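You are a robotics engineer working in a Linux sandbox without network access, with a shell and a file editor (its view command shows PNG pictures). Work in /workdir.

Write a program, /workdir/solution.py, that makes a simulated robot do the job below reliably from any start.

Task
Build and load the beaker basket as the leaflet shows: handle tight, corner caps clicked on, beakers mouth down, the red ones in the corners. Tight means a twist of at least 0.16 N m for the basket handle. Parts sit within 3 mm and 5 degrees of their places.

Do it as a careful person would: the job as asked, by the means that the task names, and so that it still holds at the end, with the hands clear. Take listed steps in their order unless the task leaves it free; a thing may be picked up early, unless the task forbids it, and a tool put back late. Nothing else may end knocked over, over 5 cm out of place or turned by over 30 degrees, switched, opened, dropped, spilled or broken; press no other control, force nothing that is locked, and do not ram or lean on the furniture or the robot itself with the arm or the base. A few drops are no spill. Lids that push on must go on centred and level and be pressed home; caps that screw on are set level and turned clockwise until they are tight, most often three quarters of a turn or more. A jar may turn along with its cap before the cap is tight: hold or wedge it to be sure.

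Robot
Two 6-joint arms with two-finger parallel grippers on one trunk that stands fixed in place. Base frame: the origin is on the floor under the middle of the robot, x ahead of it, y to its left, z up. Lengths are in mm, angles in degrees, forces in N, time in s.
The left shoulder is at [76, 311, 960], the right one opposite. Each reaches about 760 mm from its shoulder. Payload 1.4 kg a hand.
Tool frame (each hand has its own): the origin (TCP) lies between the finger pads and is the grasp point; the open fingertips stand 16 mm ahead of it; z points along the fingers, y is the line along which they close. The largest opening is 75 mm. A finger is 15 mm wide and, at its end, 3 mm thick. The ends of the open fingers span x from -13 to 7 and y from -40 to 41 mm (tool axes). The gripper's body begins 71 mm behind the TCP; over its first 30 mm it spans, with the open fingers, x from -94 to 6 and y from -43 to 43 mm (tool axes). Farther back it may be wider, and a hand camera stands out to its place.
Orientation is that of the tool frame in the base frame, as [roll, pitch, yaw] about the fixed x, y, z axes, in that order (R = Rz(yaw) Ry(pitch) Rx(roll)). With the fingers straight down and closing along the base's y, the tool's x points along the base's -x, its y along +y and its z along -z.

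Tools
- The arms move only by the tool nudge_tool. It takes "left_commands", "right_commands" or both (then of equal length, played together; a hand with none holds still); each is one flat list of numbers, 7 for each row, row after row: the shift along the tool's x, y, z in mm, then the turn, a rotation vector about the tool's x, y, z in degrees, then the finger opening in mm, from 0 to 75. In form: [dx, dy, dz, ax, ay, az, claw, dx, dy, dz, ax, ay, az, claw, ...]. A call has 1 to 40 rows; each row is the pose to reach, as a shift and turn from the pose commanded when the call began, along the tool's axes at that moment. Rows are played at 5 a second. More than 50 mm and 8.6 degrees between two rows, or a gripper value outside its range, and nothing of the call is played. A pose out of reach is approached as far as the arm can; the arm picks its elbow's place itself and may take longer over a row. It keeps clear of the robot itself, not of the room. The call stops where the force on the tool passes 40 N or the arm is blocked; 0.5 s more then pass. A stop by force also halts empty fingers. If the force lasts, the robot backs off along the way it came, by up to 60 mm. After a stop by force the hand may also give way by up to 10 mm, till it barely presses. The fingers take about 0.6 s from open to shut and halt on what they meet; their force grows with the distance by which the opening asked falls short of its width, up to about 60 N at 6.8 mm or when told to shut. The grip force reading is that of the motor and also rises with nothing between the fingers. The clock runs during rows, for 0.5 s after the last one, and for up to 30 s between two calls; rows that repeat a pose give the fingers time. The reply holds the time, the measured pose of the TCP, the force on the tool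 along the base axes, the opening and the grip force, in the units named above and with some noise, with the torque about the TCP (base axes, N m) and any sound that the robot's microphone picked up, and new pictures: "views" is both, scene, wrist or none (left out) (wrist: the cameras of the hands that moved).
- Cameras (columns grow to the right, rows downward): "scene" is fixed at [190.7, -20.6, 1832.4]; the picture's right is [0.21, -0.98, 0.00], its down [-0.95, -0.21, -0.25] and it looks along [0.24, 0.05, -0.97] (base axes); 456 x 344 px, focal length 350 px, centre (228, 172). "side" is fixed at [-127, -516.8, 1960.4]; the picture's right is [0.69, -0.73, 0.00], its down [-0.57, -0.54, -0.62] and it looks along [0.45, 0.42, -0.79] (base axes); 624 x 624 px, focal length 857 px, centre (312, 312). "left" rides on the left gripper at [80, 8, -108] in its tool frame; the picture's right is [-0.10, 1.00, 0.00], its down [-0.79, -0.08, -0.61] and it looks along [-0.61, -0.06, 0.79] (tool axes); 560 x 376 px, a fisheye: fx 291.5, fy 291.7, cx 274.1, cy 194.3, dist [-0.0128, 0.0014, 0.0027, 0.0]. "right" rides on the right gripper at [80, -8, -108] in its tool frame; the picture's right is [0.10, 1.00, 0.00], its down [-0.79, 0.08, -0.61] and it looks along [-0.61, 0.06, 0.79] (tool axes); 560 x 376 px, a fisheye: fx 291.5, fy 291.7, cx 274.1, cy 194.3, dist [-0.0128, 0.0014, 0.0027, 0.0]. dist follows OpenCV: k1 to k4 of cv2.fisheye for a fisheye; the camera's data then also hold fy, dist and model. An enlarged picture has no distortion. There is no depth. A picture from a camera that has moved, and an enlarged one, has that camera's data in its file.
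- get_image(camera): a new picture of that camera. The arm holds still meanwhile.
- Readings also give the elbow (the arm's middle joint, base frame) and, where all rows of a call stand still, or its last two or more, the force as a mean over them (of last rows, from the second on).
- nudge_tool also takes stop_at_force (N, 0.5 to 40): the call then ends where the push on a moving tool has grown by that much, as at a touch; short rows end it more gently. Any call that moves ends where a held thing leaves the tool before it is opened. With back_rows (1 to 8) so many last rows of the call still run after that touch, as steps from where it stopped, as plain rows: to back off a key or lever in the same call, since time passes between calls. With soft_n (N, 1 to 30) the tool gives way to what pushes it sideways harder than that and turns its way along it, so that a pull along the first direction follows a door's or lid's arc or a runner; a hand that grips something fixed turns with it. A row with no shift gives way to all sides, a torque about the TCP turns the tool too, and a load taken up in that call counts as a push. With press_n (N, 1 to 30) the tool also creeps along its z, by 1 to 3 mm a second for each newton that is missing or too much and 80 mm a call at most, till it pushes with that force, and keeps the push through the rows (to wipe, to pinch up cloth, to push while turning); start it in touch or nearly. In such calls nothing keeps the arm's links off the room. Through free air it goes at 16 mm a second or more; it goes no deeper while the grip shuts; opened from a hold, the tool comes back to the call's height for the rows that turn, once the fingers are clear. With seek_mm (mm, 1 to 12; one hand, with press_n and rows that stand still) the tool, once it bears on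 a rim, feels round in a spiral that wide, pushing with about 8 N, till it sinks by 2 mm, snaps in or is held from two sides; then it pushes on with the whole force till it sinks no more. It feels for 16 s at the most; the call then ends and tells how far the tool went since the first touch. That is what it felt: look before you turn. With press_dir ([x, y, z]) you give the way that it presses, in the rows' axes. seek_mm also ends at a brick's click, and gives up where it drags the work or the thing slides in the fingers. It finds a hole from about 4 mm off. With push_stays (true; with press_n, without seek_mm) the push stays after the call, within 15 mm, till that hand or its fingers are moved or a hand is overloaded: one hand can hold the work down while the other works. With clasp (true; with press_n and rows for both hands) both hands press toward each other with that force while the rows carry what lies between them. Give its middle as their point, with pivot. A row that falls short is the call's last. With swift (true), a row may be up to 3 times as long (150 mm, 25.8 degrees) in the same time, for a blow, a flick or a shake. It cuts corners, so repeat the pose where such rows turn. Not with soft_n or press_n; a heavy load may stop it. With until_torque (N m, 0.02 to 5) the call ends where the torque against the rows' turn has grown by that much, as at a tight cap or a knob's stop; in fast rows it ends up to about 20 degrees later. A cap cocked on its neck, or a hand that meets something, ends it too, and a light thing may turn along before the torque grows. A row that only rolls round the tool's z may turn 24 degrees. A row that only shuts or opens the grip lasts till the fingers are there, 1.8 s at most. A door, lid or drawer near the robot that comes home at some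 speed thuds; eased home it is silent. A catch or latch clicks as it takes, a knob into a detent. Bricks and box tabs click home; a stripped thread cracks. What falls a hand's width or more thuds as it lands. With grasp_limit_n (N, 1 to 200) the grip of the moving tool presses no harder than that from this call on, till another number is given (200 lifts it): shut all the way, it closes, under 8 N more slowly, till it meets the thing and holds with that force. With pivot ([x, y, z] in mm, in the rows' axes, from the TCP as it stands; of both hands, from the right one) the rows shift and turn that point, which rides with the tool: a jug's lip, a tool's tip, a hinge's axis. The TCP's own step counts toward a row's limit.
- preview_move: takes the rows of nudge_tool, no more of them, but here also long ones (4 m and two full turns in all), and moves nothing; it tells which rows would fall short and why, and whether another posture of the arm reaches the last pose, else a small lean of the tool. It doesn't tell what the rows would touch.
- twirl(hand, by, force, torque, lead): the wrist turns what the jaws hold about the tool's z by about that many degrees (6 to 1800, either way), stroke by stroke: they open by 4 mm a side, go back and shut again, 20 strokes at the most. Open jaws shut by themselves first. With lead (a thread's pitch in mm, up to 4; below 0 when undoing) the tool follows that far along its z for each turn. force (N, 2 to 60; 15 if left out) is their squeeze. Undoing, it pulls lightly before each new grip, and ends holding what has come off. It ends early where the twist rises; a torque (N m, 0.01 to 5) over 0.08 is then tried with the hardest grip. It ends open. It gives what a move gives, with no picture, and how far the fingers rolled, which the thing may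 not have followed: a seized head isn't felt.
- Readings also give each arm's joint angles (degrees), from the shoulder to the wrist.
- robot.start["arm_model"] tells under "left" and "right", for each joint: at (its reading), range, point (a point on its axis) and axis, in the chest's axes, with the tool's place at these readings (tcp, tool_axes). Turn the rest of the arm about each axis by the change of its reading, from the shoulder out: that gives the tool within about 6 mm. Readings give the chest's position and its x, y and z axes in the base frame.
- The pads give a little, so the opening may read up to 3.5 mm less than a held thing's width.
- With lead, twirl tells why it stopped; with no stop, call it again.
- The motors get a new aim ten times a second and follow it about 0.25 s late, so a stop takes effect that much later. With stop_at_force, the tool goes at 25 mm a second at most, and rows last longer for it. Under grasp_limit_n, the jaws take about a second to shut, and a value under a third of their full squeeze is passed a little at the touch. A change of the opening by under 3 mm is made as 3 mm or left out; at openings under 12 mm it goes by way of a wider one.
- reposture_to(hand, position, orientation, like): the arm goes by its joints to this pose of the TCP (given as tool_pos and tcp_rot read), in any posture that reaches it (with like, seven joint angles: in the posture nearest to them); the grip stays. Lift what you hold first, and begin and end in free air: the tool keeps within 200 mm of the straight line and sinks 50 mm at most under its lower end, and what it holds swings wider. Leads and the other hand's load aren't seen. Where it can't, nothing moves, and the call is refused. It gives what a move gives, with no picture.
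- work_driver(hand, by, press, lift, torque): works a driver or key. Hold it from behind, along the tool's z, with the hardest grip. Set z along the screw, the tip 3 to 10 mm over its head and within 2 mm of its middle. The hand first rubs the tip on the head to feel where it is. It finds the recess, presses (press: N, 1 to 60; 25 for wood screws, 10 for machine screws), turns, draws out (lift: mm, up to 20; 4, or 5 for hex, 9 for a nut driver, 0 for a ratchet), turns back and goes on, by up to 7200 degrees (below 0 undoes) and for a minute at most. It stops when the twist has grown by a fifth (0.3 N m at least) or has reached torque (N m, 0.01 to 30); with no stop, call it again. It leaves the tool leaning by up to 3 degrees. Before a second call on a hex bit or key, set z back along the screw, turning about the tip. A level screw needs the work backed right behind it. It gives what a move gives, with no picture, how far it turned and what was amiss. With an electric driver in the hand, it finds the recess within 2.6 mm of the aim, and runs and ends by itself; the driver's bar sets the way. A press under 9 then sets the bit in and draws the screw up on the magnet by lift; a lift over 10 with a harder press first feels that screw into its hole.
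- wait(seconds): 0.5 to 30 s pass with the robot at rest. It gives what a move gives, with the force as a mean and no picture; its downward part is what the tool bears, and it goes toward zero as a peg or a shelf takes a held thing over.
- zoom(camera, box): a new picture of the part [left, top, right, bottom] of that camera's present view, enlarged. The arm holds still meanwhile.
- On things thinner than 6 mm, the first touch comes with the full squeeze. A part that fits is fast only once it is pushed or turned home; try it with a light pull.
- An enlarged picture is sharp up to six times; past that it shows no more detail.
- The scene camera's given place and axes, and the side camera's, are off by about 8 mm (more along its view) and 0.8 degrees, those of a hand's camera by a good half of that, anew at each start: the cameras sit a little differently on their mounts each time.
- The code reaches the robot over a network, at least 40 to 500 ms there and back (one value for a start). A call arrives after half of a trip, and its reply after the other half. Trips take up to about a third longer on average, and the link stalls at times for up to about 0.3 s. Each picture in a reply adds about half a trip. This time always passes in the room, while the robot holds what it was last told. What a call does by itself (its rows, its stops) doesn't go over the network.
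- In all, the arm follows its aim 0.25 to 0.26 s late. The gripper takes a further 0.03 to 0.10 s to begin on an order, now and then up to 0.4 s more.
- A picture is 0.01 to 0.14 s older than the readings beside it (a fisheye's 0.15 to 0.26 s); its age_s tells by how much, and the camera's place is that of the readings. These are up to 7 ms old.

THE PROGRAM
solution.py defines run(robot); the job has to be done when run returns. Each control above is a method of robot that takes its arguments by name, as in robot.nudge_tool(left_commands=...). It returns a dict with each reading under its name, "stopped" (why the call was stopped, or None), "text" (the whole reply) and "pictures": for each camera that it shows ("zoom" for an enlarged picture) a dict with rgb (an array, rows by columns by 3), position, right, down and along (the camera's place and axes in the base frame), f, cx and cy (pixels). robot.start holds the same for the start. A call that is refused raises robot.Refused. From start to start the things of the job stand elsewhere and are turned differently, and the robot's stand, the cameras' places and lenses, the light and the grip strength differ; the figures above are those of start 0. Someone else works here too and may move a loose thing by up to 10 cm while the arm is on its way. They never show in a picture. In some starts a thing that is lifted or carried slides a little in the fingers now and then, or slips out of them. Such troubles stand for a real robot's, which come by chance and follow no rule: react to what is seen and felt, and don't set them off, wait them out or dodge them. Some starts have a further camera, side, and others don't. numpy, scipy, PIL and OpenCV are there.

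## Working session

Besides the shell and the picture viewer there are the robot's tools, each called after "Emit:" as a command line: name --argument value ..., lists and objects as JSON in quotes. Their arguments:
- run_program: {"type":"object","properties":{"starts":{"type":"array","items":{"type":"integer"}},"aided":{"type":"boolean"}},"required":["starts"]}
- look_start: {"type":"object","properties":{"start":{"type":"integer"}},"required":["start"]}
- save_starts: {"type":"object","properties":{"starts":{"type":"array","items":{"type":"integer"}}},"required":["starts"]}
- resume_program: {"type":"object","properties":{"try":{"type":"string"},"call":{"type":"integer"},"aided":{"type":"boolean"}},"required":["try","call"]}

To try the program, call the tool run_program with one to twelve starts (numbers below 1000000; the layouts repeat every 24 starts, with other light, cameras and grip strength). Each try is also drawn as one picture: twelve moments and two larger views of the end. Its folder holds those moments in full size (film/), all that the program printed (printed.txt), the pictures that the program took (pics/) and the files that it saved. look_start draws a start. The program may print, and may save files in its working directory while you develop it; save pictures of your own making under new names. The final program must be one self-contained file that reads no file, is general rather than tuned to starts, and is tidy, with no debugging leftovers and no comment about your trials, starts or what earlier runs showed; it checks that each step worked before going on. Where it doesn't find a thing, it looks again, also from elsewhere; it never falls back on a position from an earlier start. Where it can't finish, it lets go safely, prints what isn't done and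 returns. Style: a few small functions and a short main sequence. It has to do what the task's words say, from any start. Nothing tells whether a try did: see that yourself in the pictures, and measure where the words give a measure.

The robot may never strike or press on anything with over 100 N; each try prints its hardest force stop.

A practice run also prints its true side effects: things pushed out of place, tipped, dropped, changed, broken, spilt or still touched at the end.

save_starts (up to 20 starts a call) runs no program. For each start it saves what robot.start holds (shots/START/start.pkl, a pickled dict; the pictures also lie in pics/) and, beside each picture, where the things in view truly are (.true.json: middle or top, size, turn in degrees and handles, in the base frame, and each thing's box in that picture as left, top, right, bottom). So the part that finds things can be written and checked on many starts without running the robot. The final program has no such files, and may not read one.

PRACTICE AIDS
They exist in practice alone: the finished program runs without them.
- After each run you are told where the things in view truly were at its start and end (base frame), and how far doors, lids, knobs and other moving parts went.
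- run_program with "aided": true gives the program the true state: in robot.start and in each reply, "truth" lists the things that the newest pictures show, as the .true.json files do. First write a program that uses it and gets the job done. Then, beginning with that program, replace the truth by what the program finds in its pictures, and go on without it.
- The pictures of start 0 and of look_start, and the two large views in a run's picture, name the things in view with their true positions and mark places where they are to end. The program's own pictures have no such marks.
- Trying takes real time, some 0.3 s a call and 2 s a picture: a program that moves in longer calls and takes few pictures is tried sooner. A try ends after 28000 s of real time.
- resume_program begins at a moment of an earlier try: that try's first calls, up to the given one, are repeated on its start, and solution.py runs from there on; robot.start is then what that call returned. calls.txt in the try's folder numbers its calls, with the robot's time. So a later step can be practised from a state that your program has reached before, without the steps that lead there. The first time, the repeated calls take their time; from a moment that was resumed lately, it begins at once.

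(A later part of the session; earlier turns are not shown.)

```bash
cd /workdir; for s in 0 6 17 1; do echo "== $s"; grep -E "cameras|TRIAL|trouble|SEEK|TEXT|STOP|Trace|Error" runs/022_start$s/out.txt | grep -v "stops so far" | cut -c1-230; done
```

```text
== 0
   1.7 cameras ['scene', 'side']
 159.9 TRIAL 7 A (2, 1) from [ 1.33  2.17 12.52] [0.01 0.83 6.2 ] to [ 1.22  0.64 -0.69] basket [0. 0. 0.] 
 189.0 TRIAL 7 B (2, 1) from [ 0.97  2.3  13.61] [-0.87 -0.77  6.63] to [1.36 0.43 1.43] basket [-5.81 -5.71  0.02] 
 214.1 TEXT the right tool went since the first touch: [-0.4, -1.1, 0.4]
 214.1   SEEK None 18.8 s [-103.68  -99.99   56.31]
 214.9 TRIAL 7 S (2, 1) from [ 0.68  2.77 14.31] to [5.85 5.93 6.66] basket [0. 0. 0.] 
 244.4 TRIAL 7 A (-2.5, -2.5) from [-0.37 -3.7  13.58] [-3.4  -5.34  6.64] to [-3.14 -5.99  6.45] basket [0. 0. 0.] 
 263.9 TRIAL 7 B (-2.5, -2.5) from [-0.92 -3.48 13.75] [-4.17 -9.65  7.1 ] to [  5.87 -34.59  -1.9 ] basket [-2.68 10.37 -4.28] 
 301.4 TEXT the right tool went since the first touch: [-0.1, -0.6, -0.1]
 301.4   SEEK None 19.0 s [-116.14  -86.52   46.79]
 302.2 TRIAL 7 S (-2.5, -2.5) from [-0.97 -4.   10.45] to [ 2.93  1.73 -1.73] basket [-0.  0. -0.] 
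 320.6 TRIAL 7 A (2, -2) from [ 2.13 -0.31 12.73] [-0.44 -2.43  6.78] to [-1.31 -3.08  5.56] basket [-0.  0. -0.] 
 340.9 TRIAL 7 B (2, -2) from [ 3.05  0.06 10.98] [ 1.07 -1.18  5.19] to [ 1.95  0.8  -1.48] basket [-7.29 -9.09  1.26] 
 379.6 TEXT the right tool went since the first touch: [-0.1, -0.6, 0.3]
 379.6   SEEK None 18.9 s [-117.31  -96.29   55.92]
 380.4 TRIAL 7 S (2, -2) from [ 2.88 -1.06 11.54] to [7.57 2.88 6.75] basket [0. 0. 0.] 
 393.6 TRIAL 7 A (0, 0) from [ 0.78 -0.72 10.16] [-0.35 -2.5   5.99] to [-0.71 -1.91  5.91] basket [0. 0. 0.] 
 413.9 TRIAL 7 B (0, 0) from [-1.02  0.19 13.38] [-3.17 -3.96  7.89] to [ -6.63 -27.64  -2.71] basket [ 4.3   5.81 -2.9 ] 
 461.0 TEXT the right tool went since the first touch: [0.1, -0.9, -0.1]
 461.0   SEEK None 19.3 s [-122.97  -84.85   46.72]
 461.8 TRIAL 7 S (0, 0) from [ 0.33  0.17 12.62] to [ 2.89  1.42 -2.09] basket [0. 0. 0.] 
 597.5 TRIAL 6 A (0, 0) from [ 0.18 -0.04 12.02] [-0.98  0.28  8.74] to [ 0.95  0.02 -0.06] basket [-1.84  0.09  0.46] snap
== 6
   3.5 cameras ['scene']
 174.7 TRIAL 5 A (0, 0) from [-0.61  0.33 13.11] [-2.93 -0.37  8.84] to [-2.7  -0.43  8.53] basket [0. 0. 0.] 
 198.4 TRIAL 5 B (0, 0) from [ 0.97  0.6  15.08] [-1.31 -0.27  7.18] to [ 0.24  0.33 -0.1 ] basket [-1.69  0.01 -0.38] snap
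 254.9 TRIAL 8 A (2, 1) from [ 1.96 -0.27 11.17] [-0.14  0.59  7.39] to [ 0.9  -1.17 -0.21] basket [-1.83  1.59  0.13] 
 273.6 TRIAL 8 B (2, 1) from [ 3.09 -0.46 14.25] [ 0.91 -1.8   8.52] to [ 1.21 -1.42 -0.38] basket [-3.61 -0.96  2.18] 
 307.8 TEXT the left tool went since the first touch: [-0.5, 0.0, 0.1]
 307.8   SEEK None 19.9 s [-103.32   95.73   56.1 ]
 308.9 TRIAL 8 S (2, 1) from [ 2.39 -0.12 11.56] to [ 7.8  -3.16  7.58] basket [0. 0. 0.] 
 325.0 TRIAL 8 A (-2.5, -2.5) from [-3.15 -0.03 11.81] [-5.    0.76  7.66] to [-4.74  0.78  7.61] basket [0. 0. 0.] 
 343.5 TRIAL 8 B (-2.5, -2.5) from [-4.01 -0.35 13.37] [-5.5  -1.96  8.58] to [ 1.99 -0.52  5.77] basket [-4.64 -0.8   2.21] 
 374.5 TEXT the left tool went since the first touch: [-0.7, 0.1, -0.2]
 374.5   SEEK None 20.1 s [-117.5    91.9    48.11]
 375.5 TRIAL 8 S (-2.5, -2.5) from [-3.22 -0.78 11.83] to [ 1.62 -2.01 -0.58] basket [-0.  0.  0.] 
 395.1 TRIAL 8 A (2, -2) from [ 0.67 -2.17 13.83] [-1.72 -1.04  8.92] to [-2.29 -0.69  6.75] basket [-0.  0.  0.] 
 415.6 TRIAL 8 B (2, -2) from [ 1.03 -2.44 13.13] [-0.58 -3.5   8.52] to [ 1.96 -1.29  5.17] basket [-1.87 -2.41  1.74] 
 444.3 TEXT the left tool went since the first touch: [-0.9, 0.1, 0.0]
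 444.3   SEEK None 19.8 s [-117.07   82.44   56.19]
 445.4 TRIAL 8 S (2, -2) from [ 1.45 -2.28 10.39] to [ 6.55 -5.35  7.29] basket [-0. -0. -0.] 
 467.2 TRIAL 8 A (0, 0) from [-0.48  0.43 11.87] [-2.5   0.94  7.42] to [-2.15  1.19  7.3 ] basket [-0. -0. -0.] 
 485.7 TRIAL 8 B (0, 0) from [-0.58  0.37 11.73] [-0.57  0.45  7.84] to [ 0.99 -1.22  0.02] basket [-7.47  4.27  1.87] 
 513.5 TEXT the left tool went since the first touch: [-0.8, -0.1, 0.3]
 513.5   SEEK None 20.0 s [-127.88   84.91   56.35]
 514.6 TRIAL 8 S (0, 0) from [ 0.39  0.56 14.88] to [ 6.5  -3.32  7.8 ] basket [ 0. -0. -0.] 
== 17
   3.2 cameras ['scene', 'side']
 159.3 TRIAL 5 A (0, 0) from [-0.59 -0.48 13.32] [-2.53 -1.29  8.68] to [-1.99 -1.1   8.77] basket [0. 0. 0.] 
 176.6 TRIAL 5 B (0, 0) from [ 0.34  0.09 10.76] [-0.28 -0.11  7.3 ] to [-0.18 -0.68  1.52] basket [-2.51  2.77  0.18] 
 211.8 STOP right stopped in row 5 (right hand): it sank and bears again, or is held from two sides; the commanded pose is now the measured one [-0.2, 0.0, 2.4] [0.01, 0.02, -0.01] 18.4
 211.8 TEXT the right tool went since the first touch: [4.1, 2.5, -9.7]
 211.8   SEEK stopped in row 5 (right hand): it sank and bears again, or is held from two sides; the commanded pose is now the measured one 6.4 s [112.86 -88.95  49.47]
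 212.7 TRIAL 5 S (0, 0) from [-0.36  0.88 10.15] to [15.54  9.71  0.18] basket [-0.14 -1.   -0.27] 
 240.5 TRIAL 5 A (2, 0) from [1.01 0.73 8.92] [0.19 0.36 1.2 ] to [1.25 1.66 1.33] basket [-0.85 -0.38 -0.44] 
 256.5 TRIAL 5 B (2, 0) from [ 2.    1.5  11.78] [-5.17 -0.72  2.02] to [0.4  0.63 1.91] basket [-6.49  2.84 -0.16] 
 297.3   SEEK None 13.1 s [106.89 -90.56  20.82]
 298.2 TRIAL 5 S (2, 0) from [ 2.37  1.13 11.73] to [ 28.83  18.91 -26.95] basket [-0.81 -3.4  -1.4 ] 
 318.1 TRIAL 5 A (-2, 0) from [-0.89 -1.03 10.3 ] [-1.63 -0.96  9.5 ] to [ 0.04 -0.23  9.63] basket [ 0. -0. -0.] 
 332.2 TRIAL 5 B (-2, 0) from [-1.97 -1.    9.96] [-1.92 -1.05  9.07] to [0.9  1.17 2.03] basket [-5.11  0.28 -1.63] 
 346.5 STOP right stopped in row 5 (right hand): it sank and bears again, or is held from two sides; the commanded pose is now the measured one [-0.8, 0.7, 2.6] [0.0, 0.06, 0.01] 18.4
 346.5 TEXT the right tool went since the first touch: [1.4, 1.0, -9.2]
 346.5   SEEK stopped in row 5 (right hand): it sank and bears again, or is held from two sides; the commanded pose is now the measured one 5.5 s [  77.67 -110.88   49.3 ]
 347.3 TRIAL 5 S (-2, 0) from [-1.65 -1.71 10.41] to [16.75  6.59 -0.02] basket [-0.94 -0.05 -0.4 ] 
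 375.2 TRIAL 5 A (0, 2.5) from [-1.55  2.15 11.91] [-2.82  1.57  9.47] to [-2.29  2.11  9.59] basket [0. 0. 0.] 
 397.4 TRIAL 5 B (0, 2.5) from [-1.51  2.28 10.97] [-1.58  2.26  9.26] to [ 1.62  2.69 -0.02] basket [-2.27 -2.98 -2.34] snap
 446.5 TRIAL 8 A (2, 1) from [ 3.16 -0.82 10.76] [ 1.05 -0.17  6.48] to [ 1.15 -1.25  0.43] basket [-1.16  1.26  0.28] 
 464.2 TRIAL 8 B (2, 1) from [ 2.5   0.07 10.75] [-2.1   0.14  4.55] to [ 0.89 -0.97  0.56] basket [-1.89  1.31  0.56] 
 502.0 TEXT the left tool went since the first touch: [-0.4, -0.2, 0.6]
 502.0   SEEK None 18.8 s [-104.62  109.67   57.31]
 502.8 TRIAL 8 S (2, 1) from [ 2.71 -0.68 12.68] to [ 8.41 -3.76  9.17] basket [ 0.  0. -0.] 
 538.5 TRIAL 8 A (-2.5, -2.5) from [-2.99 -1.41 14.41] [-5.91  0.38  8.33] to [-5.62 -0.12  8.24] basket [ 0.  0. -0.] 
 561.0 TRIAL 8 B (-2.5, -2.5) from [-3.64 -0.84 11.56] [-2.98 -1.64  8.17] to [ 2.59 -2.72  8.11] basket [ 0.  0. -0.] 
 586.9 TEXT the left tool went since the first touch: [-0.5, 0.1, -0.2]
 586.9   SEEK None 18.9 s [-110.35  111.38   49.54]
 587.7 TRIAL 8 S (-2.5, -2.5) from [-3.37 -1.02 12.38] to [ 1.4  -1.48  0.37] basket [ 0.  0. -0.] 
 603.3 TRIAL 8 A (2, -2) from [ 0.92 -2.28 10.26] [ 0.36 -1.48  7.01] to [ 1.2  -1.31  0.45] basket [-1.37  1.15  0.58] 
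 621.0 TRIAL 8 B (2, -2) from [ 1.23 -2.69 12.31] [ 0.27 -2.84  7.88] to [ 0.52 -0.68  1.77] basket [ 3.14 -3.91  1.77] 
 644.8 TEXT the left tool went since the first touch: [-0.7, -0.4, 0.5]
 644.8   SEEK None 18.7 s [-107.78  100.58   57.51]
 645.6 TRIAL 8 S (2, -2) from [ 1.75 -1.92 11.23] to [ 7.59 -5.59  9.66] basket [-0.  0. -0.] 
 674.7 TRIAL 8 A (0, 0) from [ 0.39 -0.21 11.77] [-1.25  0.39  8.27] to [ 0.63 -0.79  1.25] basket [-0.5   0.4   0.17] 
 691.0 TRIAL 8 B (0, 0) from [ 0.3  -0.71 11.28] [-0.08 -1.64  7.68] to [ 0.54 -0.71  1.1 ] basket [-0.21 -1.22  2.  ] 
 715.2 TEXT the left tool went since the first touch: [0.8, -0.9, 0.4]
 715.2   SEEK None 18.6 s [-113.     97.42   57.6 ]
 716.0 TRIAL 8 S (0, 0) from [ 0.5   0.91 11.26] to [ 6.48 -2.86  8.7 ] basket [-0. -0. -0.] 
== 1
   2.7 cameras ['scene', 'side']
 169.6 TRIAL 7 A (2, 1) from [1.69 2.31 9.79] [0.94 2.5  9.26] to [-0.05 -0.01  0.44] basket [-1.02  0.32 -0.44] snap
 227.2 TRIAL 6 A (0, 0) from [-0.44 -0.57 13.93] [-3.2   0.02  9.63] to [-2.55  0.13  9.23] basket [ 0.  0. -0.] 
 247.1 TRIAL 6 B (0, 0) from [-0.11 -0.17 11.53] [-0.31  0.38  7.38] to [-0.15 -0.09  0.48] basket [-1.21 -1.43 -0.08] snap
```

```bash
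cd /workdir && wc -l src/*.py && ls dev tmp | head -100
```

```text
   20 src/a_head.py
  109 src/b_geometry.py
   94 src/c_shapes.py
  244 src/d_views.py
  148 src/e_parts.py
  289 src/f_arm.py
   96 src/g_plan.py
  276 src/h_cell.py
  249 src/i_skills.py
   80 src/j_main.py
 1605 total
dev:
base.py
caps.json
dbg.py
e1.py
e2.py
e3.py
e4.py
e5.py
ed.py
explib.py
head.py
kin.py
lib.py
mk.sh
tile.py
undef.py
vis0.py
x1.py
x2.py
x3.py
x4.py
x5.py

tmp:
S.pkl
S2.pkl
a.png
b.png
b1.py
b2.py
c1.py
c2.py
c3.py
c4.py
c5.py
e.py
e1.py
e2.py
e_parts_old.py
f1.py
f2.py
f3.py
f4.py
g.pkl
j.py
j2.py
j3.py
k.py
k1.py
left1.png
m0.png
m1.png
mont.py
o.py
o1.txt
o2.txt
ortho.py
p.py
p1.py
p2.py
p3.py
p4.py
p5.py
p6.py
p7.py
r1.py
r2.py
right0.png
s1.py
s6.py
scene0.png
side0.png
t1.py
t2.py
t3.py
t4.py
t5.py
t6.py
v.py
v0.png
v1.png
v2.png
v3.png
v4.png
v5.png
```

```bash
cd /workdir && cat src/i_skills.py src/j_main.py
```

```text
# ---------------------------------------------------------------- taking and placing

CLEAR = 125
SQUEEZE = {'yellow': 40, 'teal': 40, 'red': 18, 'blue': 18, 'green': 50, 'black': 45}


def nearest(poses, T):
    return poses[np.argmin([norm(rotvec(one[:3, :3] @ T[:3, :3].T)) for one in poses])]


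def take(cell, move):
    """Looks at the thing from close by and grips it."""
    arm, thing = move.arm, move.thing
    cell.park(but=arm)
    arm.claw = move.opening
    up = rising(move.start)
    arm.travel(arm.solve(shifted(move.start @ move.grip, 45 * up)), cell.things())
    before = thing.centre
    share, _ = refit(thing, cell.close_views(arm, thing), cell.things(thing), (7, 4, 2, 2), resting_spread(thing, 4))
    if share < .4 or norm(thing.centre - before) > 8:
        raise Trouble(f'the {NAMES[thing.kind]} is not where it was')
    move.start = nearest(stances(thing), move.start)
    grip = move.start @ move.grip
    point = apply(grip, PAD)
    arm.align(shifted(grip, 24 * up), point + 24 * up, 1.2)
    arm.line(grip, .5)
    arm.align(grip, point, 1.5)
    arm.grip(0, SQUEEZE[thing.kind])
    if not .7 * WIDTHS[thing.kind] - 1 < arm.width < WIDTHS[thing.kind] + 4:
        raise Trouble(f'the grip on the {NAMES[thing.kind]} failed')
    arm.held = centred(inv(arm.tool) @ move.start, thing), thing
    cell.loose.remove(thing)


def centred(in_hand, thing):
    """The pose in the hand once the fingers have squared the thing up between them."""
    centre = apply(in_hand, Z * thing.height / 2)
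    if thing.round:
        R = rot(-np.degrees(np.arcsin(in_hand[1, 2])) * unit(np.cross(in_hand[:3, 2], Y)))
    else:
        R = rot(np.degrees(np.cross(in_hand[:3, 1], Y)) * np.sign(in_hand[1, 1]))
    T = pose(R, PAD - R @ PAD) @ in_hand
    return shifted(T, -Y * apply(T, Z * thing.height / 2)[1])


def measure_held(cell, arm):
    """Finds the held thing in the pictures; it counts as having slid only where that fits them clearly better."""
    in_hand, thing = arm.held
    thing.pose = arm.tool @ in_hand
    views = cell.close_views(arm, thing)
    axes, trials = np.kron(np.eye(2), arm.tool[:3, :3]), []
    still = [2.5, 1, 2.5, .3, .6, .3] if thing.round else [2.5, 1.5, 2.5, 1, 4, 1]
    for spread, reaches, doubt in ((still, (4, 2.5, 2, 1.5), 0), ([8, 1.5, 8, 3, 12, 3], (14, 8, 4, 2, 1.5), .15 if thing.round else .04)):
        thing.pose = arm.tool @ in_hand
        share = refit(thing, views, cell.things(), reaches, axes @ np.diag(1 / np.square(spread)) @ axes.T)[0]
        trials.append((share - doubt, thing.pose))
    share, thing.pose = max(trials, key=lambda trial: trial[0])
    if share < .25:
        raise Trouble(f'the {NAMES[thing.kind]} is not seen in the hand')
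    arm.held = inv(arm.tool) @ thing.pose, thing


def holding(move, rise=0., turn_by=np.eye(4)):
    """The tool pose that puts the held thing so high over its place; a round thing keeps its turn."""
    (in_hand, thing), end = move.arm.held, move.end
    if thing.round and abs(end[2, 2]) > .9:
        D = (move.arm.tool @ in_hand)[:3, :3].T @ end[:3, :3]
        end = end @ pose(turn(2, np.degrees(np.arctan2(D[0, 1] - D[1, 0], D[0, 0] + D[1, 1]))))
    return shifted(end @ turn_by, rise * Z) @ inv(in_hand)


def height(move):
    """How far the held thing's foot is over its place."""
    return (move.arm.tool @ move.arm.held[0] - move.end)[2, 3]


def hover(cell, move, rise, within, turn_by=np.eye(4)):
    """Holds the thing so high over its place, by the pictures."""
    arm = move.arm
    for _ in range(3):
        aimed = shifted(move.end @ turn_by, rise * Z)[:3, 3]
        arm.align(holding(move, rise, turn_by), aimed, within, 0 if move.thing.round else 1.5, min(rise - .5, 3))
        measure_held(cell, arm)
        if norm((arm.tool @ arm.held[0] - move.end @ turn_by)[:2, 3]) < within + .6:
            return


def circling(force, turns=2):
    """Side forces that go round and grow."""
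    return np.vstack([np.tile(ring(8), (turns, 1)) * np.linspace(.3, 1, 8 * turns)[:, None] * force, np.zeros((2, 3))])


def carry(cell, move, rise):
    arm = move.arm
    arm.travel(arm.solve(shifted(move.end, rise * Z) @ inv(arm.held[0])), cell.things())
    measure_held(cell, arm)


def release(cell, move):
    """Opens the fingers, draws back and looks where the thing has come to rest."""
    arm, thing = move.arm, move.thing
    thing.pose = shifted(arm.tool @ arm.held[0], -Z * height(move) * (thing.kind != 'black'))
    arm.held = None
    cell.loose.append(thing)
    arm.grip(arm.width + 11.5)
    arm.line(shifted(arm.tool, 45 * Z), .6)
    if refit(thing, cell.close_views(arm, thing), cell.things(thing), (6, 3, 2, 1.5), resting_spread(thing, 4))[0] < .4:
        raise Trouble(f'the {NAMES[thing.kind]} is not where it was let go')


def set_divider(cell, move):
    """Dips one end into its slot, slides it up to the wall, levels the divider and presses it down."""
    arm, depth = move.arm, RIM - FLOOR
    carry(cell, move, depth + 24)
    first = max((1, -1), key=lambda side: arm.solve(holding(move, depth, pose(turn(1, 6 * side))))[2])
    for side in (first, first, -first, first, -first):
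        dipped = pose(turn(1, 6 * side), (-1.5 * side, 0, 0))
        hover(cell, move, depth + 16, .8, dipped)
        against = pose(p=(5 * side, 0, 0))
        arm.line([holding(move, depth, dipped), holding(move, depth, against @ dipped), holding(move, depth - 14, against)], .25)
        measure_held(cell, arm)
        if move.thing.points()[::2, 2].max() < RIM - 3:
            arm.line(holding(move, 0), .4)
            arm.push(-8 * Z, PAD)
            measure_held(cell, arm)
            if height(move) < 4:
                return
        arm.line(holding(move, depth + 16), .4)
    raise Trouble('the divider does not go into its slots')


def set_beaker(cell, move):
    """Lowers the beaker into its cell and centres it just over the floor."""
    carry(cell, move, LIFT + 4)
    hover(cell, move, LIFT, 1.5)
    move.arm.line(holding(move, 5), .5)
    hover(cell, move, 2.5, .7)


def press_home(arm):
    """Presses harder and harder till a snap is heard."""
    for force in (15, 22, 28, 33):
        if 'snap' not in arm.sounds:
            with suppress(Trouble):
                arm.push(-force * Z, PAD)
    return 'snap' in arm.sounds


def set_cap(cell, move):
    """Wiggles the cap onto its peg and presses it home; it tries nearer and farther too, where pictures tell least."""
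    arm = move.arm
    carry(cell, move, 30)
    arm.sounds = ''
    for farther in (0, -2.5, 2.5, 0):
        beside = pose(p=farther * X)
        hover(cell, move, PEG - RIM + 5, .6, beside)
        arm.line(holding(move, 4, beside), .3)
        arm.push(-2 * Z, PAD, circling(1.5))
        measure_held(cell, arm)
        if (height(move) < 7 or 'snap' in arm.sounds) and press_home(arm):
            return
        arm.line(holding(move, PEG - RIM + 8), .4)
    raise Trouble('the cap does not click on')


def set_handle(cell, move):
    arm = move.arm
    carry(cell, move, LIFT + 4)
    hover(cell, move, LIFT - 4, 1.5)
    for _ in range(5):
        hover(cell, move, STUD - BOSS + 6, .8)
        arm.line(holding(move, 2), .3)
        if height(move) > 7:
            arm.push(-2 * Z, arm.held[0][:3, 3], circling(1))
        measure_held(cell, arm)
        if height(move) < 7:
            return
        arm.line(holding(move, STUD - BOSS + 8), .4)
    raise Trouble('the handle does not go onto its stud')


def set_down(cell, move):
    carry(cell, move, LIFT)
    move.arm.line(holding(move, 8), .5)
    move.arm.line(holding(move, -1), .3)


# ---------------------------------------------------------------- screwing the handle on

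ON_KNOB, TIGHT = np.array([-2, 0, 5.]), .25


def on_knob(handle, yaw, tilt):
    R = aim(yaw, tilt)
    return pose(R, apply(handle.pose, KNOB * Z) - R @ ON_KNOB)


def best_stroke(cell, handle):
    """The arm, tilt and yaws that give a long clockwise turn of the knob with the hand nearly upright."""
    strokes, yaws = [], np.arange(126, -127, -7)
    for arm in cell.arms:
        for tilt in range(5, 56, 5):
            q = arm.solve(on_knob(handle, yaws, tilt))
            good = (reachable(q) > 8) & (q[:, 2] > 58) & (arm.clearance(q, 55, cell.things(handle)) > 10)
            for part in np.split(yaws, np.flatnonzero(np.diff(good)) + 1):
                if good[yaws == part[0]]:
                    spare = max(len(part) - 20, 0) // 2
                    strokes.append((min(len(part), 20) - tilt / 5, arm, tilt, part[spare:len(part) - spare]))
    if not strokes:
        raise Trouble('the handle is out of reach')
    return max(strokes, key=lambda stroke: stroke[0])[1:]


def stroke(arm, handle, tilt, yaws, twists):
    """Turns the knob step by step, bearing down so that the basket stays put; tells whether it has come tight."""
    yaw = yaws[0]
    while yaw > yaws[-1]:
        free = np.median(twists)
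        yaw = max(yaw - (3 if max(twists[-3:]) > free + TIGHT / 3 else 12), yaws[-1])
        T = on_knob(handle, yaw, tilt)
        q = arm.solve(shifted(T, np.clip((apply(arm.tool, ON_KNOB) - apply(T, ON_KNOB))[2], -4, 4) * Z))
        arm.send([q + arm.drag(q - arm.q) + arm.lead(q, -9 * Z)] * 2)
        twists.append(arm.reply[arm.side + '_ft_torque'][2])
        if twists[-1] > free + TIGHT and twists[-2] > free + TIGHT / 2:
            return True
    return False


def tighten(cell, handle):
    """Turns the knob clockwise, stroke by stroke, till the twist has risen well over what counts as tight."""
    arm, tilt, yaws = best_stroke(cell, handle)
    cell.park(but=arm)
    arm.claw, twists = 55, [.05] * 4
    arm.travel(arm.solve(shifted(on_knob(handle, yaws[0], tilt), 40 * Z)), cell.things())
    for _ in range(2500 // np.ptp(yaws)):
        if refit(handle, cell.close_views(arm, handle), cell.things(handle), (5, 3, 2), [3, 3, 2, 3, 3, 1])[0] < .3:
            cell.built.remove(handle)
            raise Trouble('the handle has left its stud')
        arm.align(on_knob(handle, yaws[0], tilt), apply(handle.pose, KNOB * Z), 1.)
        arm.grip(0, SQUEEZE['black'])
        cell.tight = stroke(arm, handle, tilt, yaws, twists)
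        arm.send([arm.q])
        arm.grip(55)
        if cell.tight:
            return arm.rise(CLEAR + 30)
        arm.line(on_knob(handle, yaws[::-1], tilt))
    raise Trouble('the handle does not come tight')


# ---------------------------------------------------------------- the job

SETTERS = {'yellow': set_divider, 'teal': set_divider, 'black': set_handle, 'green': set_cap, 'red': set_beaker, 'blue': set_beaker}


def fill(cell, place):
    """Brings a part to its place, or to a spot on the table from which that is easier."""
    move = cell.plan(place)
    arm, thing = move.arm, move.thing
    take(cell, move)
    for attempt in range(4):
        if attempt == 3:
            move.reverse()
        try:
            if attempt:
                arm.rise(CLEAR)
            else:
                arm.line(shifted(arm.tool, LIFT * rising(move.start)), .6)
            (SETTERS[place.kind] if move.place is place else set_down)(cell, move)
            break
        except Trouble as trouble:
            if not arm.holds() or attempt == 3:
                raise
            print('Trying again:', trouble)
    release(cell, move)
    if move.place is place:
        cell.book(thing, place)


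def let_go(cell):
    """Sets down whatever is still held, opens the hands and takes them clear."""
    for arm in cell.arms:
        if arm.holds():
            with suppress(Trouble):
                arm.line(shifted(arm.tool, (8 - arm.tool[2, 3]) * Z), .3, stop_at_force=8)
        arm.held = None
        with suppress(Trouble):
            if arm.claw == 0:
                arm.grip(min(arm.width + 12, 75))
            arm.rise(CLEAR)
    cell.park()


def build(cell):
    """Works through the leaflet; after a setback it clears its hands and looks over the table anew."""
    tries, lost = Counter(), True
    while cell.undone():
        place = cell.undone()[0]
        tries[place] += 1
        if tries[place] > 10:
            raise Trouble(f'a {NAMES[place.kind]} could not be put in place')
        try:
            if lost:
                let_go(cell)
                cell.survey()
                lost = False
            if cell.part_at(place):
                tighten(cell, cell.part_at(place))
            else:
                fill(cell, place)
            if not cell.undone():
                cell.inspect()
        except Trouble as trouble:
            print('Setback:', trouble)
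            lost = True


def run(robot):
    cell = Cell(robot)
    try:
        cell.register_cameras()
        for arm in cell.arms:
            cell.calibrate(arm)
        build(cell)
    except (Trouble, robot.Refused) as trouble:
        print('Giving up:', trouble)
    with suppress(Trouble, robot.Refused):
        let_go(cell)
    left = [NAMES[place.kind] for place in cell.undone()]
    print('Not done: ' + ', '.join(left) if left else 'The basket is built and loaded.')
```

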